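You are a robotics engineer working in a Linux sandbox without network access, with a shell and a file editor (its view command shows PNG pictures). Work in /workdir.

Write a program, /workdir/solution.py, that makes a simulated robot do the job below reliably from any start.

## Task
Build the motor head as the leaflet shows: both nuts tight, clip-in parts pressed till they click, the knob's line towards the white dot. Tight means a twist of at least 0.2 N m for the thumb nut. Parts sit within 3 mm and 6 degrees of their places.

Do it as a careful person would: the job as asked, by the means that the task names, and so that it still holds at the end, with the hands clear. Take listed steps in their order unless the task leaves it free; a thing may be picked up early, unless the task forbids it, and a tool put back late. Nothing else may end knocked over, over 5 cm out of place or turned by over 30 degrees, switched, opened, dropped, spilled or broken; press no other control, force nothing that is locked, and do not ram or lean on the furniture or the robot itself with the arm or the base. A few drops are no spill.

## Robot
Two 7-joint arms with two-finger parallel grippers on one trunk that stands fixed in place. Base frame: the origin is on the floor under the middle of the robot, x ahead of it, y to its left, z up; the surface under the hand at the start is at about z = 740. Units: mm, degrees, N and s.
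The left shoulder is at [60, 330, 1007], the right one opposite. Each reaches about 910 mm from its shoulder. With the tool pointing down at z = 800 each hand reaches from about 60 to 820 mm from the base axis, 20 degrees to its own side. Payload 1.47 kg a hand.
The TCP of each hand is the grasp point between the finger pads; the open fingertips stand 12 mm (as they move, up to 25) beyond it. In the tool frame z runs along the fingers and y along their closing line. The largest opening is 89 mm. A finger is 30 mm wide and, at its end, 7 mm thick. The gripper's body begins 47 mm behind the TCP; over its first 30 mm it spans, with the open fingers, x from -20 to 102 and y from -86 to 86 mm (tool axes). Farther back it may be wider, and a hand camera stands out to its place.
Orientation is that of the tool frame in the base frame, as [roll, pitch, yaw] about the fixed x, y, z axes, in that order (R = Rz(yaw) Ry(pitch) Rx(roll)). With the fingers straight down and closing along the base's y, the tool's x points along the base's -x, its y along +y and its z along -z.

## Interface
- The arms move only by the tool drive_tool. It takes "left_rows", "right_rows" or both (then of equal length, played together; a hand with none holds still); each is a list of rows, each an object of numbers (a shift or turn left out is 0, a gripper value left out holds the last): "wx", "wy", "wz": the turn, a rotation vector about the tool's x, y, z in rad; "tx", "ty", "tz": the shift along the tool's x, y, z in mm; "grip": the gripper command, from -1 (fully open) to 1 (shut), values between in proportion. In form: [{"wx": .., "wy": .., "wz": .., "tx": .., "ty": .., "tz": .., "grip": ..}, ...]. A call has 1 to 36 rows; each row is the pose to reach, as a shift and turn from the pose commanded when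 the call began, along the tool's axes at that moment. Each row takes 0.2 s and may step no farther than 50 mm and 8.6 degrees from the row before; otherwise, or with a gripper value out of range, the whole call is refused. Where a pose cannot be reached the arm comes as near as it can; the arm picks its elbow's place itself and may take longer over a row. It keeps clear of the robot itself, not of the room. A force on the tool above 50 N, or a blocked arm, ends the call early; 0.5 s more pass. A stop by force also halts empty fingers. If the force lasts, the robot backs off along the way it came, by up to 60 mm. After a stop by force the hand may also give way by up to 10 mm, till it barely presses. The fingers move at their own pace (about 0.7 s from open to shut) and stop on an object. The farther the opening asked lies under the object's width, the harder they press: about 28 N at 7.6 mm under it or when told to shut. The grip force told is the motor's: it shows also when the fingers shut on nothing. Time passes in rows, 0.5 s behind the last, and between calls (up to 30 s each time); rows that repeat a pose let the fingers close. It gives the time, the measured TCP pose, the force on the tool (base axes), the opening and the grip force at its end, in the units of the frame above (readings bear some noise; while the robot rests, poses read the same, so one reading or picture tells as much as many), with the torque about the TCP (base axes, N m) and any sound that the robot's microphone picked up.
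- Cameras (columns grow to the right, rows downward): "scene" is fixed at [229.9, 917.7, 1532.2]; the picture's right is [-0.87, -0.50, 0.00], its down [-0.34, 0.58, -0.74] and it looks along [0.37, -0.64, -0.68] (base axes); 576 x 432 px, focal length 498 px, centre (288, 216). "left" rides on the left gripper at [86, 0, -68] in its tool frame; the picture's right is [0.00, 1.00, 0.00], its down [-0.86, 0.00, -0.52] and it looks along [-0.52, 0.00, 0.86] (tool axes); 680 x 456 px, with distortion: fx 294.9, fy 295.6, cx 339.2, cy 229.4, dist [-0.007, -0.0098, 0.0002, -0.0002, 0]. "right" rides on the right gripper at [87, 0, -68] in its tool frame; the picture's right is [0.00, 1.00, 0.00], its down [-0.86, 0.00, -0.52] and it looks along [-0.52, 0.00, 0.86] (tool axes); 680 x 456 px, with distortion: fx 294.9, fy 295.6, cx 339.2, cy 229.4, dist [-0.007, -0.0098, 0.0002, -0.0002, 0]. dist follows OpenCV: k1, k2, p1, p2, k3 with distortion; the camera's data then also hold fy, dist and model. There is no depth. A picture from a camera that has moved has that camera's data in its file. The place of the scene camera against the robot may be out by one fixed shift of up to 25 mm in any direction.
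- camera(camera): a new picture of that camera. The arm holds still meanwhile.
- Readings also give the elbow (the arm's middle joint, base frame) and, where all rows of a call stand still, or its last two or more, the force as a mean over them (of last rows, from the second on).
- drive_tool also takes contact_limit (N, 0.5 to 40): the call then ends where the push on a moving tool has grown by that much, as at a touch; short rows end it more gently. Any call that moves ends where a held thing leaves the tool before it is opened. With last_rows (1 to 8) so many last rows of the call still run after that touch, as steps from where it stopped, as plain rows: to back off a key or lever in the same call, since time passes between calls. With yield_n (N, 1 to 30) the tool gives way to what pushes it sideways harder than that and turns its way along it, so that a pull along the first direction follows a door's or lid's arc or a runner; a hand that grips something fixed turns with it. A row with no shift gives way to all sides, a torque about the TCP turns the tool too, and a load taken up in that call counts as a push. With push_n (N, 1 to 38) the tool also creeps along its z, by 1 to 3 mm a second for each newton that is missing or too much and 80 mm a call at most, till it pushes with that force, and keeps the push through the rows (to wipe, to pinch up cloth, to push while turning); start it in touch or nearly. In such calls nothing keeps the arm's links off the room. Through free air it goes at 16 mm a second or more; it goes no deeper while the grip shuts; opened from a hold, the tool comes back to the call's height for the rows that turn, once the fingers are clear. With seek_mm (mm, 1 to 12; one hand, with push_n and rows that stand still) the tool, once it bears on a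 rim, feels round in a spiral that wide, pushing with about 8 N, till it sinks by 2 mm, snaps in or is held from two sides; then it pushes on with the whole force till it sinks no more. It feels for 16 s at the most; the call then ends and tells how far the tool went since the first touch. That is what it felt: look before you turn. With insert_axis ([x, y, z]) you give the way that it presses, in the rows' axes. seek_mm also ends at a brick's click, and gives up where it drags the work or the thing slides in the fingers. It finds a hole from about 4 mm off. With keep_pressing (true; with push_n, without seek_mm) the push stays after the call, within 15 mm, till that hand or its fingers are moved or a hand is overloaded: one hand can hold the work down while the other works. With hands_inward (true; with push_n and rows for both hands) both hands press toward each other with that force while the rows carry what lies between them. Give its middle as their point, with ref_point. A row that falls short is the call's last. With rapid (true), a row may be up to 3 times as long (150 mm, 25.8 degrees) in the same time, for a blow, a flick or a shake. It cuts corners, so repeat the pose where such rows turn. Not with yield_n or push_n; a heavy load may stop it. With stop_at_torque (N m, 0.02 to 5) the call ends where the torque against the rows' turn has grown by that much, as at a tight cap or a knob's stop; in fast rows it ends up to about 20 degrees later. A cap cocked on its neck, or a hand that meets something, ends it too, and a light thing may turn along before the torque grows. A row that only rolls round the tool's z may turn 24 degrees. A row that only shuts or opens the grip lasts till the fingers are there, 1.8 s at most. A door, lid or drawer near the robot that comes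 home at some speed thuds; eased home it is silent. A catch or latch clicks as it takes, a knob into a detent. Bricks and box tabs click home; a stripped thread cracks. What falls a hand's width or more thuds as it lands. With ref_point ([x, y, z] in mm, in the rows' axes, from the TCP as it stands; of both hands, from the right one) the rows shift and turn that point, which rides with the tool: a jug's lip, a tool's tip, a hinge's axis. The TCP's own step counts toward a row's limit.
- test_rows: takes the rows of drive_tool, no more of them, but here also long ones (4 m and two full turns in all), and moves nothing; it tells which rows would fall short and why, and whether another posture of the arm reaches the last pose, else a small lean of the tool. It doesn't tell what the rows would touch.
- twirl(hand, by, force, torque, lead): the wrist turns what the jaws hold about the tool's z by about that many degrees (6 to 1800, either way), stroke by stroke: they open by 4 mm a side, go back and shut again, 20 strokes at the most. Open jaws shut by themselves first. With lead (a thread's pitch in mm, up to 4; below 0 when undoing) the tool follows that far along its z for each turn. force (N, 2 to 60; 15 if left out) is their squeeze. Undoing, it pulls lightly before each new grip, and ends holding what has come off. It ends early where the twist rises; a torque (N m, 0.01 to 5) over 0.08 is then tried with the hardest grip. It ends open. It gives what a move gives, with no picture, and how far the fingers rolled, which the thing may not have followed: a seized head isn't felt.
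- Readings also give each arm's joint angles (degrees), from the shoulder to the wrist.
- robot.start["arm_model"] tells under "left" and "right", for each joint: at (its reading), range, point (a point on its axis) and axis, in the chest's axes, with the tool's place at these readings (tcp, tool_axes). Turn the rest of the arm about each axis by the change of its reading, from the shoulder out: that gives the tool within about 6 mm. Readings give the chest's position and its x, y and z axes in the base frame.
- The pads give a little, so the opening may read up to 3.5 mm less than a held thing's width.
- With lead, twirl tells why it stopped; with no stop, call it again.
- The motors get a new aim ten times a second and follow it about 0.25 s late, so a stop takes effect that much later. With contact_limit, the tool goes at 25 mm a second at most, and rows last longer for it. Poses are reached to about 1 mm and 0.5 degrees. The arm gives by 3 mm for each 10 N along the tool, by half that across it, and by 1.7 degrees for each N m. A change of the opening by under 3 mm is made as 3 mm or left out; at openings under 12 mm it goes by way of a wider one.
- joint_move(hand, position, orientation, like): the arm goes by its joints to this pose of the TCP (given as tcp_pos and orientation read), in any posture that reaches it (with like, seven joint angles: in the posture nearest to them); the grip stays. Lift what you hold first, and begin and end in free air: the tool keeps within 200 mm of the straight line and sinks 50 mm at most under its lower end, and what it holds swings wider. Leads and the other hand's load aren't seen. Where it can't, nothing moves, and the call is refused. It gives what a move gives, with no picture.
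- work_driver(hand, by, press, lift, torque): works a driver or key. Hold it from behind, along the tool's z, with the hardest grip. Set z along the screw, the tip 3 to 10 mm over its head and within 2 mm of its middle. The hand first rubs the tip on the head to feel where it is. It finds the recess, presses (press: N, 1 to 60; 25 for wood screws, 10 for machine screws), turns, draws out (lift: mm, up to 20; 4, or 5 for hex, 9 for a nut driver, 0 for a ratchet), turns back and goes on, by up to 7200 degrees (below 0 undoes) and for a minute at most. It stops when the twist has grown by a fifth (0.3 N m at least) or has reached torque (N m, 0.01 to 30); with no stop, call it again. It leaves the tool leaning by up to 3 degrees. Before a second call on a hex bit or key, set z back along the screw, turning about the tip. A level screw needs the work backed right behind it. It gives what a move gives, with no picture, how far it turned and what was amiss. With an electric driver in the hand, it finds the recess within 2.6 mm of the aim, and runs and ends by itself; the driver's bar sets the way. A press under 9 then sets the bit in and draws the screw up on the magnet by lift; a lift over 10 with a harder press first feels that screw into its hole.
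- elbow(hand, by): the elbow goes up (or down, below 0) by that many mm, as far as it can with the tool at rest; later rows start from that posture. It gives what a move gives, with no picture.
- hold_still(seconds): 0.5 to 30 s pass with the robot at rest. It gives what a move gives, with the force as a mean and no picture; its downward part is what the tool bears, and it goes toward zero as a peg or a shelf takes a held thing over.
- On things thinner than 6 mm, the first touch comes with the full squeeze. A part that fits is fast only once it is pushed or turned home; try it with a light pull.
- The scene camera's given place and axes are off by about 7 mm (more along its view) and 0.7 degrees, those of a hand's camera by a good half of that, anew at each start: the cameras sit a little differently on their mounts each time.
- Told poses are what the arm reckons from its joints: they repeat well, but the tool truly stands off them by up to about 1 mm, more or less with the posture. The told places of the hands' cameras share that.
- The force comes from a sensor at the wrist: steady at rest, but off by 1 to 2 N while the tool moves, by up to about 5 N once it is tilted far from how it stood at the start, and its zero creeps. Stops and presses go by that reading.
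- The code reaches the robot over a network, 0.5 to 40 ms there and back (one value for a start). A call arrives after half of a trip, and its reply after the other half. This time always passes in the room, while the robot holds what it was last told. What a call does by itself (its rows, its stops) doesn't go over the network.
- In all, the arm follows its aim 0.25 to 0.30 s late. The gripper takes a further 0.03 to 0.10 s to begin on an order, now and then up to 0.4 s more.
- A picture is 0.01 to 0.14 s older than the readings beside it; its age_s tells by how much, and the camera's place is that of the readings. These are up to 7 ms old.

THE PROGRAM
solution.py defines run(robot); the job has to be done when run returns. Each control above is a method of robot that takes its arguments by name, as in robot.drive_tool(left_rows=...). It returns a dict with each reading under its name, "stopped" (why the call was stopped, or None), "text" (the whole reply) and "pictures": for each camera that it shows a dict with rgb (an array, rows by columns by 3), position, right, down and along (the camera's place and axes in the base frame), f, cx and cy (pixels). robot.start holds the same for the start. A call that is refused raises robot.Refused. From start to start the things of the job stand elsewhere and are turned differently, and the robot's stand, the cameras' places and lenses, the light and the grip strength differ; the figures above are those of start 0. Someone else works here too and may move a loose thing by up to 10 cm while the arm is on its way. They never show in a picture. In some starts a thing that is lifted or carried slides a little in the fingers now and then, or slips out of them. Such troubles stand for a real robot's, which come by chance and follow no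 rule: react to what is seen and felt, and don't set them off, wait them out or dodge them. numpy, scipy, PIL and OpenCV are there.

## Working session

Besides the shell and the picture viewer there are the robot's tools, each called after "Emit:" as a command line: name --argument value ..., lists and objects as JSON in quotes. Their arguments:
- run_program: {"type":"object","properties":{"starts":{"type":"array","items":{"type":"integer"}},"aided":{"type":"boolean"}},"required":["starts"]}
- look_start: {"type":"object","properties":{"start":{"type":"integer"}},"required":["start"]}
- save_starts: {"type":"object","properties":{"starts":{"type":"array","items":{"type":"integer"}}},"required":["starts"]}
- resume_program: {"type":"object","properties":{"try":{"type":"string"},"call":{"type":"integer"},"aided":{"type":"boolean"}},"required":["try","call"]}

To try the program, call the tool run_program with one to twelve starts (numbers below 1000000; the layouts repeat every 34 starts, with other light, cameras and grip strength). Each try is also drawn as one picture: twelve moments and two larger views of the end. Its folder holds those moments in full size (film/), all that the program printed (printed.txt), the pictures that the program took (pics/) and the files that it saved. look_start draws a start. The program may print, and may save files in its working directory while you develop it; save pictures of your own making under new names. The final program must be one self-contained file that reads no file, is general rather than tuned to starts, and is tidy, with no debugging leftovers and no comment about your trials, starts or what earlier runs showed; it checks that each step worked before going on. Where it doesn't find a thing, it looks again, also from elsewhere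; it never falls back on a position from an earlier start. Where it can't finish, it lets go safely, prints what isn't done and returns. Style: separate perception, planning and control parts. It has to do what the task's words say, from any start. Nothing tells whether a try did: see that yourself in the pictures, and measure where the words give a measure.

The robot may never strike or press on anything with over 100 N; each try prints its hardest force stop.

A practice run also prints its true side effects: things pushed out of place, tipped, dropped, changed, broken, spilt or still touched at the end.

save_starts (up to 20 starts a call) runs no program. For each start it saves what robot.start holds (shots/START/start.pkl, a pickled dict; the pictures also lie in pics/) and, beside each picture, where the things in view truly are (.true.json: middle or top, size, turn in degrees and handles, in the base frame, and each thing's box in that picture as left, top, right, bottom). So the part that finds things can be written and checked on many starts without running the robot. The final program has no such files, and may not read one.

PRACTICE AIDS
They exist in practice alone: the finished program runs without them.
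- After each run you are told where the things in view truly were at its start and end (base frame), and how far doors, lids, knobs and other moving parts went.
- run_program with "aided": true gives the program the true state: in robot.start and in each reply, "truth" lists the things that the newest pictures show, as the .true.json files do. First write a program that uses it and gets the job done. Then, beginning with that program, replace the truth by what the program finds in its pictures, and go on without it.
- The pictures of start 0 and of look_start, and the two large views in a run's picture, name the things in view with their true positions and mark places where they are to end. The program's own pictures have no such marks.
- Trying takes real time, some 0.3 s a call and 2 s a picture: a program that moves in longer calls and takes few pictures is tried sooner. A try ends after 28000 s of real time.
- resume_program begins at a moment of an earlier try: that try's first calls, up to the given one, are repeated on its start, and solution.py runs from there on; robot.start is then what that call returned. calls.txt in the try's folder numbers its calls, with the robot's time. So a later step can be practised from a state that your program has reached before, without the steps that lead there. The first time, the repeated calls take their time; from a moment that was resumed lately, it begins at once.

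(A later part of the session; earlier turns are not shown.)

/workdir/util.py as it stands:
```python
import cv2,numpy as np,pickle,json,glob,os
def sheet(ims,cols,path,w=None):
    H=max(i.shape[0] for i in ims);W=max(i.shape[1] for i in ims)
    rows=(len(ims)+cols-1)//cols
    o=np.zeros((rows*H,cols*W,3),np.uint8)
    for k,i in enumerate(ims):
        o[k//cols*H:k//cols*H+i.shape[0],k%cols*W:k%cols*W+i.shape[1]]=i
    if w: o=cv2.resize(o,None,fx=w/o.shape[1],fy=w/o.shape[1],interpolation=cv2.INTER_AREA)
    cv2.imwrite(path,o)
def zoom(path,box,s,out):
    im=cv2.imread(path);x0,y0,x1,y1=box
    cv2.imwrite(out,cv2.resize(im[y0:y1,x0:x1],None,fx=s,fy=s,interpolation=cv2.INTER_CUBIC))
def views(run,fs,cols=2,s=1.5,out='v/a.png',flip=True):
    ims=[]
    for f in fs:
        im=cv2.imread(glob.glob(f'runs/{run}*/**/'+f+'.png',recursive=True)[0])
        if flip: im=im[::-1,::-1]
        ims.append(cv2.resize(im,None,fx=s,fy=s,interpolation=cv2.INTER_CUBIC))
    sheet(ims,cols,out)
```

```bash
cd /workdir && sed -n 330,786p src/40_planning.py
```

```text
def link(part, start, goal):
    """The move from one site to another with the best grasp."""
    families, costs = grasps_of(part.kind), link_costs(start, goal)
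    index = np.unravel_index(costs.argmin(), costs.shape)
    family = families[np.searchsorted(np.cumsum([len(f.costs) for f in families]), index[1], "right")]
    place = goal.tools[index] @ inverse(start.tools[index]) @ start.pose
    return Transfer(part, HANDS[index[0]], family.grip, start.tools[index], place, goal.base)


def plan_grasps(world, part, base=None):
    """Each hand's best grasp on a part where it is, the better one first; then rough ones."""
    relief = relief_without(world, part)
    site = Site(part.kind, part.pose, relief, base)
    while np.isfinite(site.costs).any():
        grasp = link(part, site, site)
        site.costs[HANDS.index(grasp.hand)] = np.inf
        yield grasp
    yield from plan_pinches(part, relief) if base is None else ()


def plan_pinches(part, relief):
    """Each hand's best grasp on whatever sticks out farthest to the sides, which may be askew to the part."""
    surface, options = moved(part.pose, np.r_[part.kind.shape.points, part.kind.shape.hull]), []
    for angle, tilt in itertools.product(range(0, 360, 3), (0, 20, -20, 40, -40)):
        rotation = (turn(Z, angle) @ turn(X, 180) @ turn(Y, tilt))[:3, :3]
        local = surface @ rotation
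        ends = np.array([local[np.abs(local[:, 1] - end(local[:, 1])) < 1.5].mean(0) for end in (np.min, np.max)])
        grip, middle = Grip(Y, round(np.ptp(local[:, 1]))), ends.mean(0)
        skew = np.linalg.norm(ends[1, ::2] - ends[0, ::2]) / grip.width
        if grip.width > 70 or skew > 0.35:
            continue
        asides, depths = ground_grid((-12, 3), (12, 6), 1.5, 0).reshape(-1, 3).T[:2]
        insets = PAD_HALF_WIDTH - np.ptp(ends[:, 0]) / 2 - np.abs(asides)
        positions = np.c_[middle[0] + asides, middle[1] + 0 * asides,
                          ends[:, 2].max() + depths - fingertip(grip.width)] @ rotation.T
        tight, *roomy = (hand_lift(relief, rotation, positions, grip.openings, m) > -1.2 for m in (TIGHT, 3, 4))
        costs = np.where(tight | (insets < 2.5), np.inf, 15 * skew - np.minimum(insets, 7) - depths + 2 * sum(roomy))
        options.append((costs.min() + (tilt / 30) ** 2, pose(rotation, positions[costs.argmin()]), grip))
    if not options:
        return []
    costs, tools, grips = zip(*options)
    totals = np.array([costs + best_postures(hand, np.array(tools), relief)[1] for hand in HANDS])
    best = sorted(zip(totals.min(1), HANDS, totals.argmin(1)))
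    return [Transfer(part, hand, grips[k], tools[k]) for total, hand, k in best if np.isfinite(total)]


def misfit(part, seat):
    """How far a part is off a seat: sideways, upwards and in angle."""
    offsets = [inverse(seat) @ part.pose @ symmetry for symmetry in part.kind.symmetries(1)]
    angles = [angle_between(offset, UPRIGHT) if part.kind.order else lean(offset) for offset in offsets]
    x, y, z = offsets[np.argmin(angles)][:3, 3]
    return np.hypot(x, y), z, min(angles)


def lodged(world, kind, seat):
    """A part that has entered a seat already, if there is one."""
    for part in world.loose():
        aside, height, angle = misfit(part, seat)
        if part.kind is kind and aside < 2.5 and abs(height) < kind.entry - 1 and angle < 6:
            return part
    return None


# ---- Moving a part to its seat, with stops on the way where one grasp won't do ----

STOP_COST = 9.0
NEST_PLAY = 7.0  # how far a part may lean as it is set into the rack


def free_spots(world, part, relief, count, carrier=None, keep_off=()):
    """Roomy places for a part, some way from each other and off some (point, radius).

    They lie well within reach of the hand that builds, and of the one that carries the part, or else of both by turns."""
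    kind, builder = part.kind, nearest_hand((world.of(DECK) or [part])[0].centre)
    bare = (relief.heights[::5, ::5] <= TABLE_TOP).astype(np.uint8)
    grid = ground_grid(Relief.CORNER, Relief.CORNER + Relief.SIZE - 5, 5, TABLE_TOP)
    room = np.min([5 * cv2.distanceTransform(bare, cv2.DIST_L2, 5), world.table.inset(grid) - 20,
                   *(np.linalg.norm((grid - point)[..., :2], axis=2) - radius for point, radius in keep_off)], 0)
    ranges = {hand: np.linalg.norm((grid - SHOULDER[hand])[..., :2], axis=2) for hand in HANDS}
    merit = (np.interp(room - kind.shape.radius, (-88, 12, 60), (-300, 12, 60)) - 0.3 * np.maximum(ranges[builder] - 560, 0)
             - 0.3 * np.maximum(380 - np.minimum(*ranges.values()), 0) - 0.03 * np.linalg.norm(grid - part.centre, axis=2)
             - 0.25 * np.maximum(130 - world.table.inset(grid), 0))
    farther = ranges[carrier] if carrier else np.maximum(*ranges.values())
    narrowest = (kind.shape.high - kind.shape.low)[:2].min() / 2
    merit[(room < narrowest + 12) | (farther > 790) & bool(carrier)], spots = -np.inf, []
    for k in range(count):
        shared = merit - 0.3 * np.maximum(farther - 600, 0) * bool(carrier or k % 2)
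        if np.isfinite(shared.max()):
            spots.append(grid[np.unravel_index(shared.argmax(), merit.shape)])
            merit[np.linalg.norm(grid - spots[-1], axis=2) < 70] = -np.inf
    return spots


def stands_clear(kind, place, relief, table):
    """Whether a part in a pose keeps some way off all other things and off the table's edges."""
    outline = moved(place, kind.shape.edges[:, :3]) * (1, 1, 0) + TABLE_TOP * Z
    return relief.lift(outline, 12) <= 0 and table.inset(outline).min() > 30


def stops(kind, spot, relief, table, fall=0.0):
    """Sites at a spot on the table where a part can be put down, or let fall a little, to be taken anew."""
    for rest in kind.rests + tuple(r for r in kind.rare_rests if abs(r[2, 2]) < 0.5):
        standing = rest is UPRIGHT
        span = 360 / (kind.order or 360) if standing else 360
        for angle in np.arange(0, span, 30):
            place = shift(*spot[:2]) @ turn(Z, angle) @ kind.resting(rest)
            if stands_clear(kind, place, relief, table):
                yield Site(kind, place, relief, penalty=0 if standing else 2, fall=fall)


def plan_transfer(world, part, base, seat, left_out=()):
    """The first move of the cheapest chain of moves that brings a part to its seat; None if there is none."""
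    kind, relief = part.kind, relief_without(world, part, *left_out)
    start, goal = Site(kind, part.pose, relief), Site(kind, base.pose @ seat, relief, base)
    if not (np.isfinite(start.costs).any() and np.isfinite(goal.costs).any()):
        return None
    total, best = link_costs(start, goal).min(), goal
    if total < 2.2 * STOP_COST:
        return link(part, start, goal)
    sites = [Site(kind, rack.pose @ nest @ turn(X, tilt), relief, rack, STOP_COST + abs(tilt))
             for rack, nest in world.berths(kind, NESTS) if lodged(world, kind, rack.pose @ nest) is None
             for tilt in (0, NEST_PLAY, -NEST_PLAY)]
    for spot in free_spots(world, part, relief, 6):
        sites += stops(kind, spot, relief, world.table)
        onward = [link_costs(site, goal).min() for site in sites]
        hopeful = [(sites[k], onward[k]) for k in np.argsort(onward)[:8]]
        for site, direct in zip(sites, onward):
            first = link_costs(start, site).min() + STOP_COST
            if first < total:
                rest = min([direct] + [link_costs(site, other).min() + STOP_COST + last for other, last in hopeful])
                if first + rest < total:
                    best, total = site, first + rest
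        if total < 4 * STOP_COST:
            break
    trace("plan", kind.name, total)
    return link(part, start, best) if np.isfinite(total) else None


def plan_set_down(world, transfer, grasp, keep_off=()):
    """A roomy place off the deck for a part in a grasp: in a usual way if that can be, else as it was taken; or None.

    Where the fingertips reach the table first, the part is let go a little above it."""
    part, kind, relief = transfer.part, transfer.part.kind, relief_without(world, transfer.part)
    spots = free_spots(world, part, relief, 12, transfer.hand, [*keep_off, *((d.centre, 190) for d in world.of(DECK))])
    usual = [kind.resting(rest) @ symmetry for rest in kind.rests for symmetry in kind.symmetries(24)]
    as_taken = [kind.resting(pose((transfer.take @ inverse(grasp))[:3, :3]))]
    for (ways, fall), spot in itertools.product(((usual, 0), (usual, 6), (as_taken, 0), (as_taken, 12)), spots):
        places = [shift(*spot[:2], fall) @ turn(Z, angle) @ way
                  for way in ways if handy(way @ grasp) for angle in range(0, 360, 30)]
        tools = [place @ grasp for place in places if stands_clear(kind, place, relief, world.table)]
        tool = easiest(transfer.hand, tools, transfer.grip.openings, relief) if tools else None
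        if tool is not None:
            return shift(z=-fall) @ tool @ inverse(grasp)
    return None


def plan_aside(world, part, keep_off=()):
    """A move that puts a part down at a roomy place; None if there is none."""
    for transfer in plan_grasps(world, part):
        place = plan_set_down(world, transfer, inverse(part.pose) @ transfer.take, keep_off)
        if place is not None:
            return replace(transfer, place=place, base=None)
    return None


def plan_toppling(world, part):
    """A move that turns a part more upright, and lets it go a little above the table; None if there is none."""
    relief = relief_without(world, part)
    start = Site(part.kind, part.pose, relief)
    sites = [site for spot in free_spots(world, part, relief, 3) for site in stops(part.kind, spot, relief, world.table, 14)
             if lean(site.pose) < lean(part.pose) - 30]
    costs = [link_costs(start, site).min() for site in sites]
    return link(part, start, sites[np.argmin(costs)]) if np.isfinite(costs).any() else None


def blockers(world, part, base, seat):
    """The moves that put aside the loose things without which a part could be brought to its seat."""
    ends = np.array([part.centre, (base.pose @ seat)[:3, 3]])
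    others = [thing for thing in world.loose() if thing is not part]
    moves = {}
    for thing in sorted(others, key=lambda thing: clearance(ends, [thing], 300).min() - thing.centre[2])[:7]:
        move = plan_aside(world, thing, [(part.centre, 150)])
        moves.update({thing: move} if move else {})
        if move and plan_transfer(world, part, base, seat, moves):
            for earlier in list(moves)[:-1]:
                fewer = {other: move for other, move in moves.items() if other is not earlier}
                moves = fewer if plan_transfer(world, part, base, seat, fewer) else moves
            return list(moves.values())
    return []


@dataclass(eq=False)
class Slide:
    """A shift of a thing over what it lies on, by fingers that come down with some opening and then shut."""
    thing: Thing
    hand: str
    take: np.ndarray
    way: np.ndarray
    opening: int
    force: float  # the most that it may take


def nudging_poses(surface, way, relief):
    """Poses in which the shut fingertips stand just behind a part's surface, with room to push it along a way."""
    tips, ahead = hand_points(0)[0], unit(way)
    steps = np.linspace(0, 1, 12)[:, None] * way
    for roll, (tilt, bearing) in itertools.product(range(0, 360, 90), [(0, 0), *itertools.product((20, 40), range(0, 360, 30))]):
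        tool = turn(turn(Z, bearing)[:3, 0], tilt) @ turn(Z, heading(way) + roll) @ turn(X, 180)
        ends = moved(tool, tips)
        ends = ends[ends[:, 2] < ends[:, 2].min() + np.ptp(surface[:, 2])]
        place = surface.mean(0) - ends.mean(0)
        place += ((surface @ ahead).min() - ((ends + place) @ ahead).max() - 3) * ahead
        tool[:3, 3] = *place[:2], surface[:, 2].min() + 3 - ends[:, 2].min()
        if hand_lift(relief, tool[:3, :3], tool[:3, 3] + steps, (0,), TIGHT).max() < 0:
            yield tool


def plan_nudge(world, part):
    """A push with the shut fingers that slides a part to where there is more room; None if there is none."""
    surface, relief = moved(part.pose, part.kind.shape.points), relief_without(world, part)
    ways = 45 * spins("z", np.radians(np.arange(0, 360, 15.0)))[..., 0]
    swept = surface[::3] + np.linspace(0, 1, 6)[:, None, None, None] * ways[:, None]
    beside = [thing for thing in world.others(part) if moved(thing.pose, thing.kind.shape.hull)[:, 2].max() > part.centre[2]]
    rooms = clearance(swept, beside, 60).min(2)
    for k in np.argsort(-rooms[-1]):
        if rooms[:, k].min() > min(rooms[0, k], 0) - 1 and world.table.inset(swept[-1, k]).min() > 40:
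            tools = list(nudging_poses(surface, ways[k], relief))
            for hand in HANDS if tools else ():
                reaching = np.isfinite(best_postures(hand, shift(*ways[k]) @ np.array(tools), relief)[1])
                take = easiest(hand, np.array(tools)[reaching], (0,), relief)
                if take is not None:
                    return Slide(part, hand, take, ways[k], 0, 5)
    return None


def next_move(world, parts, base, seat):
    """The next move towards having one of some parts in a seat: of that part, or of what is in its way.

    A part that stands askew on something goes by way of the table."""
    parts = sorted(parts, key=lambda part: distance(part.pose, base.pose @ seat))
    righting = (plan_aside(world, part) for part in parts
                if 8 < lean(part.pose) < 60 and part.pose[2, 3] > TABLE_TOP + DECK_FLOOR)
    direct = (plan_transfer(world, part, base, seat) for part in parts)
    toppling = (plan_toppling(world, part) for part in parts if not part.kind.is_resting(part.pose))
    clearing = (move for part in parts for move in blockers(world, part, base, seat))
    freeing = (plan_aside(world, part, [(part.centre, 40)]) or plan_nudge(world, part) for part in parts)
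    return next(filter(None, itertools.chain(righting, direct, toppling, clearing, freeing)), None)


# ---- Making ready ----

VERTICAL_REACH = 690.0  # from the shoulder, with the tool straight down over the cover
LONGEST_DRAG = 42.0     # of the deck, in all
WELL_WALL = Grip(Y, 6, (0, 67.3, 20.5))  # the centre is where the fingertips go


def finished_build(deck):
    """All parts as they will sit on a deck, in the order of the steps."""
    frames, parts = {DECK: deck.pose}, []
    for kind, base_kind, seat in STEPS:
        frames[kind] = frames[base_kind] @ seat
        parts.append(Thing(kind, frames[kind]))
    return parts


def boxed_in(world, deck):
    """The loose parts that couldn't be taken any more when their turn has come, or only just."""
    loose = world.loose()
    for part in loose:
        if apart(part.centre, deck.centre) < 280 and part.kind.shape.radius < 100:
            nearer = Thing(DECK, shift(*4 * unit((part.centre - deck.centre) * (1, 1, 0))) @ deck.pose)
            earlier = itertools.takewhile(lambda thing: thing.kind is not part.kind, finished_build(nearer))
            if not np.isfinite(Site(part.kind, part.pose, Relief([*world.others(*loose), *earlier], world.table)).costs).any():
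                yield part


def dragging_pose(hand, deck, way, relief):
    """The pose in which the fingers hold the wall of the deck's well, about in line with a way; None if there is none."""
    held = shift(*WELL_WALL.centre) @ turn(X, 180) @ shift(z=-fingertip(WELL_WALL.openings[1]))
    tools = [deck.pose @ turn(Z, angle) @ held @ turn(Z, roll) for angle in range(0, 360, 15) for roll in (0, 180)]
    return easiest(hand, [tool for tool in tools if abs(dot(tool[:3, 1], unit(way))) > 0.7], WELL_WALL.openings[1:], relief)


def plan_drag(world, deck, wanted, dragged):
    """The next move towards shifting the deck about some way: the drag, or a move of what is in its way; or None."""
    hand, relief, options = nearest_hand(deck.centre), relief_without(world), []
    for angle in (0, 15, -15, 30, -30, 45, -45):
        length = min(np.linalg.norm(wanted) / np.cos(np.radians(angle)), LONGEST_DRAG)
        way = turn(Z, angle)[:3, :3] @ unit(wanted) * length
        swept = moved(deck.pose, DECK.shape.points[::3]) + np.linspace(0.2, 1.1, 5)[:, None, None] * way
        hit = [thing for thing in world.others(*world.built()) if clearance(swept, [thing], 5).min() < 3]
        if all(thing in world.loose() for thing in hit) and np.linalg.norm(dragged + way) < LONGEST_DRAG + 1:
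            take = dragging_pose(hand, deck, way, relief)
            if take is not None:
                options.append((len(hit) + abs(angle) / 25, Slide(deck, hand, take, way, WELL_WALL.openings[1], 28), hit))
    if not options:
        return None
    _, drag, hit = min(options, key=lambda option: option[0])
    return plan_aside(world, hit[0]) if hit else drag


def next_chore(world, deck, dragged):
    """The next move towards having no part boxed in and all seats within reach; None if there is none to be made."""
    for part in boxed_in(world, deck):
        move = plan_aside(world, part) or plan_drag(world, deck, 18 * unit((deck.centre - part.centre) * (1, 1, 0)), dragged)
        if move:
            return move
    seats = np.array([part.pose[:3, 3] for part in finished_build(deck) if part.kind is not POST])
    farthest = max((SHOULDER[nearest_hand(deck.centre)] - seats) * (1, 1, 0), key=np.linalg.norm)
    excess = np.linalg.norm(farthest) - VERTICAL_REACH
    return plan_drag(world, deck, excess * unit(farthest), dragged) if excess > 5 else None


# ---- Pressing, looking and getting there ----

def easiest(hand, tools, openings, relief, like=None):
    """Of some poses of the tool the most upright one with room around it and little strain; None if none will do."""
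    joints, strains = best_postures(hand, np.array(tools), relief, like=like)
    costs = strains + [(180 - lean(tool)) / 2 for tool in tools] + (0 if like is None else np.abs(joints - like).sum(1) / 60)
    best, least = None, np.inf
    for k in np.argsort(costs):
        if costs[k] >= least:
            break
        tight, roomy = (hand_lift(relief, tools[k][:3, :3], tools[k][:3, 3], openings, m) for m in (TIGHT, ROOMY))
        if tight < 0.5 and costs[k] + 3 * (roomy > 0) < least:
            best, least = tools[k], costs[k] + 3 * (roomy > 0)
    return best


def pressing_pose(hand, point, opening, relief, like):
    """The pose in which the fingertips bear on a point from above; None if there is none."""
    tools = []
    for tilt, angle in itertools.product((0, 15, -15, 30), range(0, 360, 15)):
        edge = shift(15.5 * np.sign(tilt), 0, -fingertip(opening))
        tools.append(shift(*point) @ turn(Z, angle) @ turn(X, 180) @ turn(Y, tilt) @ edge)
    return easiest(hand, tools, (opening,), relief, like)


def release_gap(relief, tool, grip, kind):
    """How far above its seat a part has to be let go for want of room for the hand; None if it wouldn't have entered."""
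    gaps = (hand_lift(relief, tool[:3, :3], tool[:3, 3], grip.openings, margin) + 0.6 * margin for margin in (TIGHT, 1, 0))
    return next((max(gap, 0) for gap in gaps if gap <= kind.entry - 3), None)


def next_offset(kind, misses):
    """Where to feel next for a part's place: near where it was seen, off earlier misses, and towards the deeper ones."""
    spots = ground_grid((-5, -5), (5, 5), 0.25, 0).reshape(-1, 3)
    merit = -dot(spots, spots) / (2 * 1.6 ** 2)
    for offset, height in misses:
        square = ((spots - offset / kind.stride) ** 2).sum(1)
        depth = np.clip(np.median([h for _, h in misses]) - height, -1, 2)
        merit += np.log(1 - 0.97 * np.exp(-square / (2 * 0.75 ** 2))) + 0.7 * depth * np.exp(-square / (2 * 1.5 ** 2))
    return spots[merit.argmax()] * kind.stride


def promising(kind, height, misses):
    """Whether a part that has stopped at a height is likely to have found the mouth of its place."""
    heights = [h for _, h in misses]
    return height < kind.entry - 1.2 or len(heights) > 1 and height < min(min(heights) + 0.3, max(heights) - 0.8)


CAMERA_IN_TOOL = pose(Rotation.from_matrix([[0, -0.857, -0.516], [1, 0, 0], [0, -0.516, 0.857]]).as_matrix(), (86.5, 0, -68))


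def looking_pose(eye, target, bearing):
    """The tool's pose in which its camera looks at a target, with the picture's top towards a bearing."""
    along, top = unit(np.subtract(target, eye, dtype=float)), turn(Z, bearing)[:3, 0]
    down = unit(dot(top, along) * along - top)
    return pose(np.stack([np.cross(down, along), down, along], 1), eye) @ inverse(CAMERA_IN_TOOL)


def viewpoint(hand, point, side, relief, like):
    """A pose at the height of travel whose camera sees a place from about one side; None if there is none."""
    inward, height = unit((SHOULDER[hand] - point) * (1, 1, 0)), relief.level + 125 - TABLE_TOP
    pulls, bearings = np.array(list(itertools.product((0, 60, 130, 220, -80), range(0, 360, 30)))).T
    tools = np.array([looking_pose(point + 110 * turn(Z, side)[:3, 0] + pull * inward + height * Z, point, bearing)
                      for pull, bearing in zip(pulls, bearings)])
    joints, strains = best_postures(hand, tools, relief, like=like)
    costs = strains + np.abs(joints - like).sum(1) / 60 + np.abs(pulls) / 12
    for k in np.argsort(costs)[:np.isfinite(costs).sum()]:
        if hand_lift(relief, tools[k][:3, :3], tools[k][:3, 3], (OPEN,), 12) < -10:
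            return tools[k]
    return None


def parking_pose(hand):
    return shift(270, -620 * SIDE[hand], 1080) @ turn(Z, -55 * SIDE[hand]) @ turn(X, 180)


def ladder(hand, tool, opening, load, relief, like=None):
    """Poses from a tool's pose up to the height of travel, as straight up as the arm can go, and the top's posture.

    The posture is None if the arm can't get there without changing its way of bending."""
    rise = max(relief.level - lowest_point(tool, opening, load), 0)
    inward, rungs, joints = unit((SHOULDER[hand] - tool[:3, 3]) * (1, 1, 0)), [], None
    for height in np.linspace(0, rise, 2 + int(rise / 45)):
        for pull in (0, 8, 16, 30, 50, 80, -20, -50) if height else (0,):
            rung = shift(*(height * Z + pull * inward)) @ tool
            joints = posture_for(hand, rung, relief, like)
            if joints is not None and (like is None or not height or np.abs(joints - like).max() < 60):
                like = joints
                break
        else:
            rung, joints = shift(z=height) @ tool, None
        rungs.append(rung)
    return rungs, joints


def swing_is_clear(hand, start, goal, points, relief):
    """Whether some points on the tool stay high and go fairly straight in a move by the joints."""
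    shares = np.linspace(0, 1, 21)[:, None]
    tools, elbows, wrists = forward(hand, start + shares * (goal - start))
    swept, places = points @ tools[:, :3, :3].transpose(0, 2, 1) + tools[:, None, :3, 3], tools[:, :3, 3]
    chord = places[0] + shares * (places[-1] - places[0])
    lifts = np.array([relief.lift(swept, 20) + 12, forearm_lift(relief, elbows, wrists) + 10,
                      relief.level - 15 - swept[..., 2].min(1)])
    tilts = np.array([180 - lean(tool) for tool in tools])
    return ((lifts.max(1) <= lifts[:, [0, -1]].max(1, initial=0) + 2).all() and tilts.max() < tilts[[0, -1]].max() + 12
            and np.linalg.norm(places - chord, axis=1).max() < 130 and places[:, 2].min() > places[[0, -1], 2].min() - 30)


def vias(hand, start, goal, points, relief):
    """Postures above the way from one posture to another, with the tool as it comes or more upright; and their strains."""
    ends = forward(hand, np.array([start, goal]))[0][:, :3, 3]
    for share in np.linspace(0, 1, 5):
        like = start + share * (goal - start)
        passing, chord, tools = forward(hand, like)[0], ends[0] + share * (ends[1] - ends[0]), []
        ahead = SHOULDER[hand] * (1, 1, 0) + 480 * unit((chord - SHOULDER[hand]) * (1, 1, 0))
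        for righting, place, extra in itertools.product((0, 0.5, 1), (passing[:3, 3], chord, ahead), (8, 70)):
            tool = turn(unit(np.cross(passing[:3, 2], -Z)), righting * (180 - lean(passing))) @ passing
            tool[:3, 3] = *place[:2], chord[2]
            tools.append(shift(z=extra + max(relief.level - moved(tool, points)[:, 2].min(), 0)) @ tool)
        tools = np.array([tool for tool in tools if relief.lift(moved(tool, points), 20) < -20]).reshape(-1, 4, 4)
        yield from (via for via in zip(*best_postures(hand, tools, relief, like=like)) if np.isfinite(via[1]))


def route(hand, start, goal, opening, load, relief):
    """The postures of the shortest safe way by the joints from one posture to another; None if there is none."""
    points = np.vstack([hand_points(opening)[0][::8], hand_points(opening)[1][::4], load])
    if swing_is_clear(hand, start, goal, points, relief):
        return goal[None]
    nodes, strains = map(np.array, zip((start, 0), (goal, 0), *vias(hand, start, goal, points, relief)))
    gaps = np.linalg.norm(nodes[:, None] - nodes, axis=2)
    queue, reached = [(0.0, 0.0, [0])], set()
    while queue:
        _, length, path = heapq.heappop(queue)
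        if path[-1] in reached or len(path) > 1 and not swing_is_clear(hand, *nodes[path[-2:]], points, relief):
            continue
        if path[-1] == 1:
            return nodes[path[1:]]
        reached.add(path[-1])
        for k in set(range(len(nodes))) - reached:
            longer = length + gaps[path[-1], k] + 3 * strains[k] + 30
            heapq.heappush(queue, (longer + gaps[k, 1], longer, path + [k]))
    return None
```

```bash
cd /workdir && cat build.py devtail.py | head -260; cat t_knob.py; nproc
```

```text
import glob,sys,re,ast
src=''.join(open(f).read() for f in sorted(glob.glob('/workdir/src/*.py')))
if sys.argv[1:]==['final']:
    src=re.sub(r'(?m)^ *trace\(.*\)\n','',src);assert 'trace' not in src.replace('np.trace','')
else:
    src="import os;os.environ['OMP_NUM_THREADS']='1';os.environ['OPENBLAS_NUM_THREADS']='1'\n"+src+open('/workdir/devtail.py').read()
    while sys.argv[1:] and sys.argv[-1][:4] in ('FLIP','DROP'):
        x=sys.argv.pop();src=re.sub(r'(?m)^%s = .*$'%x[:4],x,src)
    if sys.argv[1:] and sys.argv[-1].startswith('stop'): src=src.replace('STOP = None','STOP = '+sys.argv.pop()[4:])
    if sys.argv[1:]:
        run=glob.glob('runs/'+sys.argv[1]+'*')[0];n=int(sys.argv[2]);src=src.replace('RESUME = None','RESUME = %r'%((run,n),))
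        import pickle;print(run,'call',pickle.load(open(f'{run}/step{n:02d}.pkl','rb'))['calls'])
ast.parse(src);open('/workdir/solution.py','w').write(src)


# ---------------- dev tail ----------------
import pickle, time, os, traceback
cv2.setNumThreads(1)
np.set_printoptions(precision=2, suppress=True, linewidth=200)
_log = open('log.txt', 'a'); _n = {'calls': 0, 'img': 0, 't': 0}
KINDS = {k.name: k for k in list(globals().values()) if isinstance(k, Kind)}
def _w(*a): print(*a, file=_log, flush=True)
def _delta(a, b, frame=np.eye(4)):
    R = frame[:3, :3].T
    return 'd%s r%s' % (R @ (b.centre - a.centre), np.degrees(R @ rotation_vector(b.pose @ inverse(a.pose))))
def _img(v, things, tag):
    _n['img'] += 1; s = 1.5
    im = cv2.resize(v.image.astype(np.uint8)[..., ::-1], None, fx=s, fy=s, interpolation=cv2.INTER_CUBIC)
    for t in things:
        f = find_edges(v, t, 1)
        if f is not None:
            for p in (v.project(f[0])[0] + .5) * s - .5: cv2.circle(im, (int(p[0] * 8), int(p[1] * 8)), 5, (255, 255, 0), -1, cv2.LINE_AA, 3)
    name = 'i%03d_%s' % (_n['img'], tag.replace(' ', '_').replace("'", ''))
    cv2.imwrite(name + '.jpg', im, [1, 88]); return name
def _state(W):
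    return dict(cams={h: (c.offset, c.pivot, c.table_tone) for h, c in W.cameras.items()}, table=W.table and (W.table.low, W.table.high),
                things=[(t.kind.name, t.pose, W.seats.get(t)) for t in W.things])
def _restore(W, d):
    for h, c in d['cams'].items(): W.cameras[h].offset, W.cameras[h].pivot, W.cameras[h].table_tone = c
    W.table = Table(*d['table']); W.things = []
    for n, p, s in d['things']:
        W.things.append(Thing(KINDS[n], p))
        if s is not None: W.seats[W.things[-1]] = s
    order = [k for k, _, _ in STEPS]; W.seats = dict(sorted(W.seats.items(), key=lambda kv: order.index(kv[0].kind)))
NAMES = {'head deck': DECK, 'motor gasket': GASKET, 'built motor': MOTOR, 'motor mount': MOUNT, 'exhaust filter': FILTER, 'head cover': COVER, 'air filter pad': PAD, 'silencer block': SILENCER, 'cord post': POST, 'speed board': BOARD, 'round capacitor': CAPACITOR, 'square relay': RELAY, 'thumb nut': NUT, 'red rocker': ROCKER, 'pilot lens': LAMP, 'speed knob': KNOB, 'air grille': CAP, 'clip-in handle': HANDLE}
def _truth(job, part, held=False):
    """logs (aided runs only) where the part and anything that differs from the model truly is"""
    if 'truth' not in job.arm.robot.start: return
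    r = job.arm.robot.camera(camera='scene'); _n['calls'] += 1; W = job.world
    tr = r['truth']; tr = tr['things'] if isinstance(tr, dict) else tr
    deck = [x for x in tr if x['name'] == 'head deck']
    for x in tr:
        k = NAMES.get(x['name']); c = np.array(x.get('centre') or x.get('top'), float); ts = W.of(k) if k else []
        if not k: continue
        t = min(ts, key=lambda t: np.linalg.norm(t.centre - c), default=None)
        if held:
            if t is part: _w(' HELD', k.name, 'true-model in tool', (job.arm.tool[:3, :3].T @ (c - t.centre)).round(1), 'tilt %.0f/%.0f yaw %.1f/%.1f' % (x['tilt'], lean(t.pose), x['yaw'], heading(t.pose[:3, 0])))
        elif t is None or t is part or np.linalg.norm(t.centre - c) > 5:
            rel = turn(Z, -deck[0]['yaw'])[:3, :3] @ (c - deck[0]['centre']) + (0, 0, 78 - k.shape.centre[2]) if deck else c
            _w(' TRUE' if t is part else ' DIFF', k.name, c, 'in deck', rel.round(1), 'yaw %.1f tilt %.1f' % ((x['yaw'] - (deck[0]['yaw'] if deck else 0) + 180) % 360 - 180, x['tilt']), 'model off', t and (t.centre - c).round(1))
class Halt(Exception): pass
def trace(tag, *a):
    if tag == 'call':
        arm, control, args, r = a; _n['calls'] += 1; _n['t'] = r.get('time', _n['t'])
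        if control == 'camera':
            p = dict(r['pictures'][arm.hand]); p['rgb'] = cv2.imencode('.png', p['rgb'])[1]
            pickle.dump(dict(pic=p, hand=arm.hand, tool=arm.tool, opening=arm.opening, world=_state(arm.world), held=arm.part and arm.world.things.index(arm.part)), open('c%04d.pkl' % _n['calls'], 'wb'))
            _w('  #%d camera' % _n['calls']); return
        rows = args.get(arm.hand + '_rows'); x = ''
        if rows: x = '%dr %s' % (len(rows), ' '.join('%s=%.2f' % kv for kv in rows[-1].items() if abs(kv[1]) > .004 or kv[0] == 'grip')) + ' ' + ' '.join('%s=%s' % kv for kv in args.items() if 'rows' not in kv[0])
        if control == 'joint_move': x = 'dq%.0f' % np.abs(arm.joints - args['like']).max()
        extra = [l for l in r['text'].split('\n') if not re.match(r'(left|right)[_ ]|time|chest|truth', l) and "as much as was asked" not in l and "stops so far" not in l and l.strip()]
        _w('  #%d %.0fs %s %s %s p%s F%s w%.1f g%.1f %s %s' % (_n['calls'], _n['t'], arm.hand[0], control[:5], x, arm.tool[:3, 3], arm.reading('ft_force'), arm.reading('grip_width'), arm.reading('grip_force'), 'STOP' if r['stopped'] else '', ' | '.join(extra)[:300]))
    elif tag == 'track':
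        t, f, views = a; _w(' track', t.kind.name, 'q%.1f s%.2f' % (f.quality, f.support), _delta(t, f.thing), _img(views[-1], [f.thing], t.kind.name))
    elif tag == 'hand':
        t, k, o, v = a; _w(' hand', t.kind.name, *['q%.1f s%.2f %s;' % (f.quality, f.support, _delta(t, f.thing, v.hand.pose)) for f in (k, o)], _img(v, [k.thing], 'hand'))
    elif tag == 'after':
        t, job, seat = a; _truth(job, t)
    elif tag == 'SETBACK':
        _w('SETBACK', str(a[0])[:200], 'call', _n['calls']); _truth(a[1], None)
    elif tag == 'peck':
        n, aim, tool, off, gap = a; R = turn(Z, 90 - heading(tool[:3, 1]))[:3, :3]
        _w(' peck', n, 'aim', (R @ (aim - tool)[:3, 3])[:2], 'at', R @ off, 'gap %.1f' % gap)
    elif tag == 'find':
        f = a[1]
        if f is None or f.quality < 3.2 or f.support < .55: _w(' find', a[0], f and 'q%.1f s%.2f %s' % (f.quality, f.support, f.thing.centre))
    elif tag == 'transfer':
        tr = a[0]; t = tr.part; put = tr.place @ inverse(t.pose) @ tr.take
        _w('TRANSFER', t.kind.name, t.centre, 'lean %.0f %s tilt %.0f>%.0f w%.0f%s to %s' % (lean(t.pose), tr.hand, 180 - lean(tr.take), 180 - lean(put), tr.grip.width, ' PINCH' if tr.grip.patch is None else '', tr.base.kind.name if tr.base else 'table %s' % tr.place[:3, 3]))
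    elif tag == 'gone':
        if a[2] > .15 * a[1] + 3: _w(' gone?', a[0].kind.name, a[1], a[2])
    elif tag == 'refind':
        f = a[1]; _w(' refind', a[0], f and 'q%.1f s%.2f %s lean %.0f %s' % (f.quality, f.support, f.thing.centre, lean(f.thing.pose), _img(a[2][0], [f.thing], 'refind')))
    elif tag == 'hold':
        job, f, change = a; _w(' hold', f.thing.kind.name, 'change %.2f s%.2f q%.1f dw%.1f' % (change, f.support, f.quality, job.arm.width - job.arm.held_width)); _truth(job, job.arm.part, True)
        if _n.get('step') in DROP:
            DROP.remove(_n['step']); arm = job.arm; part = arm.part; _w('DROP', part.kind.name)
            job.world.lose(part); arm.let_go(); arm.call('hold_still', seconds=1); raise Setback('test drop')
    elif tag == 'knob': pass
    elif tag == 'step':
        _n['step'] = a[0]
        if a[0] == STOP: _w('STEP', a[0], 'stop call', _n['calls']); _truth(a[1], None); raise Halt()
        _w('STEP', a[0], STEPS[a[0]][0].name, 'call', _n['calls'], 'sim %.0f cpu %.0f' % (_n['t'], time.process_time()))
        pickle.dump(dict(_state(a[1].world), calls=_n['calls']), open('step%02d.pkl' % a[0], 'wb'))
        if a[0] in FLIP:
            a[1].persist(_flip, a[1], STEPS[a[0]][0], STEPS[a[0]][0].rare_rests[FLIP[a[0]]]); _w('FLIPPED call', _n['calls'])
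            pickle.dump(dict(_state(a[1].world), calls=_n['calls']), open('step%02d.pkl' % (a[0] + 50), 'wb'))
    else: _w(' ' + tag, *[round(float(x), 2) if isinstance(x, (float, np.floating)) else x for x in a])
def _flip(job, kind, rest):
    W = job.world
    for _ in range(5):
        part = job.seek(kind)[0]
        if any(dot((rest @ s)[2, :3], part.pose[2, :3]) > .97 for s in kind.symmetries(24)): break
        relief = relief_without(W, part); start = Site(kind, part.pose, relief)
        for spot in free_spots(W, part, relief, 3):
            goals = [Site(kind, shift(*spot[:2]) @ turn(Z, a) @ kind.resting(rest), relief, fall=10) for a in range(0, 360, 360 if kind.order == 0 and rest is UPSIDE_DOWN else 60)]
            c = [link_costs(start, g).min() for g in goals]
            if not np.isfinite(c).any():
                mids = list(stops(kind, spot, relief, W.table, 4))
                c = [link_costs(start, m).min() + min(link_costs(m, g).min() for g in goals) for m in mids]
                if not np.isfinite(c).any():
                    on = [min(link_costs(m, g).min() for g in goals) for m in mids]
                    c = [link_costs(start, m).min() + min(link_costs(m, o).min() + x for o, x in zip(mids, on)) for m in mids]
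                goals = mids
            if np.isfinite(c).any(): break
        else: _w('NOFLIP'); break
        job.carry_out(link(part, start, goals[np.argmin(c)]))
    if part in W.things: W.lose(part)
    job.inspect(part.centre); _truth(job, (W.of(kind) or [None])[-1])
FLIP = {}
DROP = []
RESUME = None
STOP = None
def run(robot):
    job = Job(robot)
    try:
        if RESUME:
            d = pickle.load(open('/workdir/%s/step%02d.pkl' % RESUME, 'rb')); _restore(job.world, d); _n['calls'] = d['calls']
            job.arms['left'].call('hold_still', seconds=0.5); job.stirred = RESUME[1] == 0
        left = job.build(); print('left', len(left)); _w('LEFT', len(left)); _truth(job, None)
    except Halt: pass
    except Exception: _w(traceback.format_exc()); raise
    finally: _w('END sim %.0f cpu %.0f' % (_n['t'], time.process_time()))
from dev import *
import json,re
# upright knobs: dev pictures
vals=[]
for r in sorted(glob.glob('runs/03[45]*'))[:12]:
    out=[]
    for f in sorted(glob.glob(r+'/c*.pkl')):
        d=pickle.load(open(f,'rb'));W=World();s=d['world']
        if not s['table']: continue
        for h,c in s['cams'].items(): W.cameras[h].offset,W.cameras[h].pivot,W.cameras[h].table_tone=c
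        W.table=Table(*s['table']);W.things=[Thing(KINDS[n],p) for n,p,_ in s['things']]
        k=W.of(KNOB)
        if not k: continue
        k=k[0];p=d['pic']
        l=k.centre-p['position']
        if np.linalg.norm(l)>420 or dot(unit(l),np.array(p['along']))<.8: continue
        p['rgb']=cv2.imdecode(p['rgb'],1);v=View(p,W.cameras[d['hand']],Thing(hand_kind(d['opening']),d['tool']))
        W.stage([v],k);LOG.clear();judge(Thing(KNOB,k.pose),[v])
        out+=['%.2f@%d'%(a[1],np.linalg.norm(l)) for a in LOG if a[0]=='knob' and a[1]]
    print(r,' '.join(out))
# upside-down: run 88
r='runs/036_start88';W=World()
def view(f):
    p=json.load(open(f[:-3]+'json'));p['rgb']=cv2.imread(f)[...,::-1];h=f.split('_')[-1][:-4]
    cam=pose(Rotation.from_matrix(np.stack([p['right'],p['down'],p['along']],1)).as_matrix(),p['position'])
    return View(p,W.cameras[h],Thing(hand_kind(89),cam@inverse(CAMERA_IN_TOOL)))
P=sorted((int(re.match(r'\d+',f.split('/')[-1])[0]),f) for f in glob.glob(r+'/pics/*.png'));P=[p for p in P if p[0]]
W.survey([view(f) for _,f in P[:13]]);P=dict(P)
W.things=[t for t in W.things if t.kind in (LEAFLET,RACK,CAP,PAD)]
for ns in ((988,990,992),(994,),(996,),(1025,1027),(1029,),(1031,),(1054,1056,1058),(1064,),(1068,)):
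    V=[view(P[n]) for n in ns];W.stage(V);LOG.clear()
    if len(ns)>1: f=search(KNOB,V,[],*(np.array([[450,400],[650,560]]) if ns[0]<1000 else np.array([[450,-60],[560,40]])))
    else: f=judge(f.thing,V)
    print(ns,f.thing.centre,lean(f.thing.pose),'q%.1f s%.2f'%(f.quality,f.support),[round(a[1],2) for a in LOG if a[0]=='knob'][:6])
2
```

```bash
cd /workdir && cat dev.py pv.py; grep -nE "camera|refind|FLIPPED" runs/040_start79/log.txt | sed -n 1,75p | cut -c1-110
```

```text
"""dev: loads src modules + helpers"""
import os;os.environ['OMP_NUM_THREADS']='1';os.environ['OPENBLAS_NUM_THREADS']='1'
import glob,pickle,time,sys
LOG=[]
def trace(*a): LOG.append(a)
for _f in sorted(glob.glob('/workdir/src/*.py')): exec(compile(open(_f).read(),_f,'exec'))
from util import sheet
cv2.setNumThreads(1)
np.set_printoptions(precision=2,suppress=True,linewidth=170)
NAMES={'head deck':DECK,'motor gasket':GASKET,'built motor':MOTOR,'motor mount':MOUNT,'exhaust filter':FILTER,'head cover':COVER,'air filter pad':PAD,'silencer block':SILENCER,'cord post':POST,'speed board':BOARD,'round capacitor':CAPACITOR,'square relay':RELAY,'thumb nut':NUT,'red rocker':ROCKER,'pilot lens':LAMP,'speed knob':KNOB}
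def survey(start,W=None):
    mounts=(W or World()).cameras;V=[]
    for f in sorted(glob.glob(f'/workdir/runs/01[234]_start{start}/s??.pkl')):
        p=pickle.load(open(f,'rb'));V.append(View(p,mounts[p['hand']],Thing(hand_kind(round(p['width'])),pose(p['tool'][1],p['tool'][0]))))
    return V,mounts,p['truth']
def overlay(v,things,s=1.5,hand=False):
    im=cv2.resize(v.image.astype(np.uint8)[...,::-1],None,fx=s,fy=s,interpolation=cv2.INTER_CUBIC)
    for t in list(things)+([v.hand] if hand else []):
        f=find_edges(v,t,1)
        if f is None: continue
        for p in (v.project(f[0])[0]+.5)*s-.5: cv2.circle(im,(int(p[0]*8),int(p[1]*8)),5,(255,255,0),-1,cv2.LINE_AA,3)
    return im
def crop(v,t,size=300,things=None):
    uv=v.project(moved(t.pose,t.kind.shape.hull))[0];lo,hi=uv.min(0),uv.max(0);c=(lo+hi)/2;h=min((hi-lo).max()*.62+4,340)
    M=np.array([[2*h/size,0,c[0]-h],[0,2*h/size,c[1]-h]],'f');im=cv2.warpAffine(v.image.astype(np.uint8),M,(size,size),flags=cv2.INTER_CUBIC|cv2.WARP_INVERSE_MAP)[...,::-1].copy()
    for tt in things or [t]:
        f=find_edges(v,tt,1)
        if f is not None:
            for p in (v.project(f[0])[0]-c+h)*size/2/h: cv2.circle(im,(int(p[0]*8),int(p[1]*8)),6,(255,255,0),-1,cv2.LINE_AA,3)
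    return im
KINDS={k.name:k for k in list(globals().values()) if isinstance(k,Kind)}
def load(st,views=True):
    W=World();c,t,th=pickle.load(open(f'/workdir/worlds/{st}.pkl','rb'))
    for h in c: W.cameras[h].offset,W.cameras[h].pivot=c[h]
    W.table=Table(*t);W.things=[Thing(KINDS[n],p) for n,p in th]
    if not views: return W
    V,_,truth=survey(st,W);return W,V,truth
def best_views(V,p,n=3,thing=None):
    c=[v for v in V if v.project(np.array(p,float))[1] and v.owner[v.cell(v.project(np.array(p,float))[0])]!=id(v.hand)]
    return sorted(c,key=lambda v:np.linalg.norm(v.eye-p))[:n]
def restore(d):
    W=World()
    for h,c in d['cams'].items(): W.cameras[h].offset,W.cameras[h].pivot,W.cameras[h].table_tone=c
    if d['table']: W.table=Table(*d['table'])
    for n,p,s in d['things']:
        W.things.append(Thing(KINDS[n],p))
        if s is not None: W.seats[W.things[-1]]=s
    return W
def rundir(r): return sorted(glob.glob('/workdir/runs/'+r+'*'))[0]
def shot(r,n,W=None):
    d=pickle.load(open(rundir(r)+'/c%04d.pkl'%n,'rb'));W=W or restore(d['world']);p=dict(d['pic']);p['rgb']=cv2.imdecode(p['rgb'],1)
    return W,View(p,W.cameras[d['hand']],Thing(hand_kind(d['opening']),d['tool'])),d
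def step(r,n): return restore(pickle.load(open(rundir(r)+'/step%02d.pkl'%n,'rb')))
def first_views(r,W):
    return [shot(r,int(f[-8:-4]),W)[1] for f in sorted(glob.glob(rundir(r)+'/c0*.pkl'))[:13]]
import sys,glob,cv2,json,re
from util import sheet
r=sorted(glob.glob('/workdir/runs/'+sys.argv[1]+'*'))[0]
C=[(int(l.split()[0]),float(l.split()[1])) for l in open(r+'/calls.txt') if 'camera' in l]
P=[p for p in sorted((int(re.match(r'\d+',f.split('/')[-1])[0]),f) for f in glob.glob(r+'/pics/*.png')) if p[0]]
C=C[-len(P):]
a,b=int(sys.argv[2]),int(sys.argv[3]);s=float(sys.argv[4]) if sys.argv[4:] else 0
ims=[]
for (n,t),(_,f) in zip(C,P):
    if a<=n<=b:
        j=json.load(open(f[:-3]+'json'))
        if not s: print(n,f.split('/')[-1],t,j['position'],[round(x,2) for x in j['along']]);continue
        im=cv2.resize(cv2.imread(f),None,fx=s,fy=s,interpolation=cv2.INTER_AREA);cv2.putText(im,'%d %.0fs'%(n,t),(3,14),0,.5,(0,255,255));ims.append(im)
if s: sheet(ims,max(1,min(len(ims),int(1750/(680*s)))),'v/a.png')
7:  #533 camera
10:  #535 camera
30:  #553 camera
32:  #555 camera
34:  #557 camera
40: refind thumb nut q4.2 s0.82 [495.37 -34.42 753.5 ] lean 90 i008_refind
44:  #559 camera
47:  #561 camera
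67:  #579 camera
69:  #581 camera
71:  #583 camera
77: refind thumb nut q5.0 s0.79 [494.1  -36.2  743.35] lean 5 i016_refind
83:  #587 camera
86:  #589 camera
107:  #608 camera
109:  #610 camera
111:  #612 camera
118: refind thumb nut q4.2 s0.86 [489.2  -29.37 753.5 ] lean 90 i025_refind
122:  #614 camera
125:  #616 camera
145:  #634 camera
147:  #636 camera
149:  #638 camera
155: refind thumb nut q5.1 s0.80 [495.29 -37.1  743.43] lean 9 i033_refind
158:  #640 camera
160:  #642 camera
162:  #644 camera
168: refind thumb nut q5.1 s0.79 [495.66 -37.98 746.  ] lean 24 i039_refind
171:FLIPPED call 645
178:  #651 camera
181:  #653 camera
191:  #662 camera
197:  #665 camera
219:  #681 camera
221:  #683 camera
223:  #685 camera
233: refind thumb nut q5.3 s0.69 [665.54 189.23 884.71] lean 33 i055_refind
237:  #687 camera
240:  #689 camera
264:  #703 camera
266:  #705 camera
268:  #707 camera
279: refind thumb nut q5.1 s0.70 [679.98 239.56 890.48] lean 167 i067_refind
280: refind thumb nut q5.0 s0.64 [679.53 237.48 884.7 ] lean 29 i068_refind
286:  #710 camera
289:  #712 camera
311:  #725 camera
313:  #727 camera
315:  #729 camera
324: refind thumb nut q5.4 s0.71 [694.72 265.   883.45] lean 39 i078_refind
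325: refind thumb nut q5.3 s0.73 [694.34 262.23 889.46] lean 143 i079_refind
329:  #731 camera
332:  #733 camera
355:  #746 camera
357:  #748 camera
359:  #750 camera
368: refind thumb nut q5.6 s0.77 [710.39 283.86 884.33] lean 29 i089_refind
369: refind thumb nut q5.5 s0.78 [710.44 283.94 884.5 ] lean 29 i090_refind
373:  #752 camera
376:  #754 camera
400:  #767 camera
402:  #769 camera
404:  #771 camera
412: refind thumb nut q6.0 s0.90 [721.54 297.88 882.25] lean 6 i099_refind
413: refind thumb nut q5.5 s0.71 [720.5  297.7  884.74] lean 23 i100_refind
417:  #773 camera
420:  #775 camera
430:  #784 camera
452:  #793 camera
454:  #795 camera
456:  #797 camera
466: refind thumb nut q5.1 s0.83 [744.85 337.31 888.59] lean 180 i112_refind
471:  #800 camera
474:  #802 camera
496:  #815 camera
```

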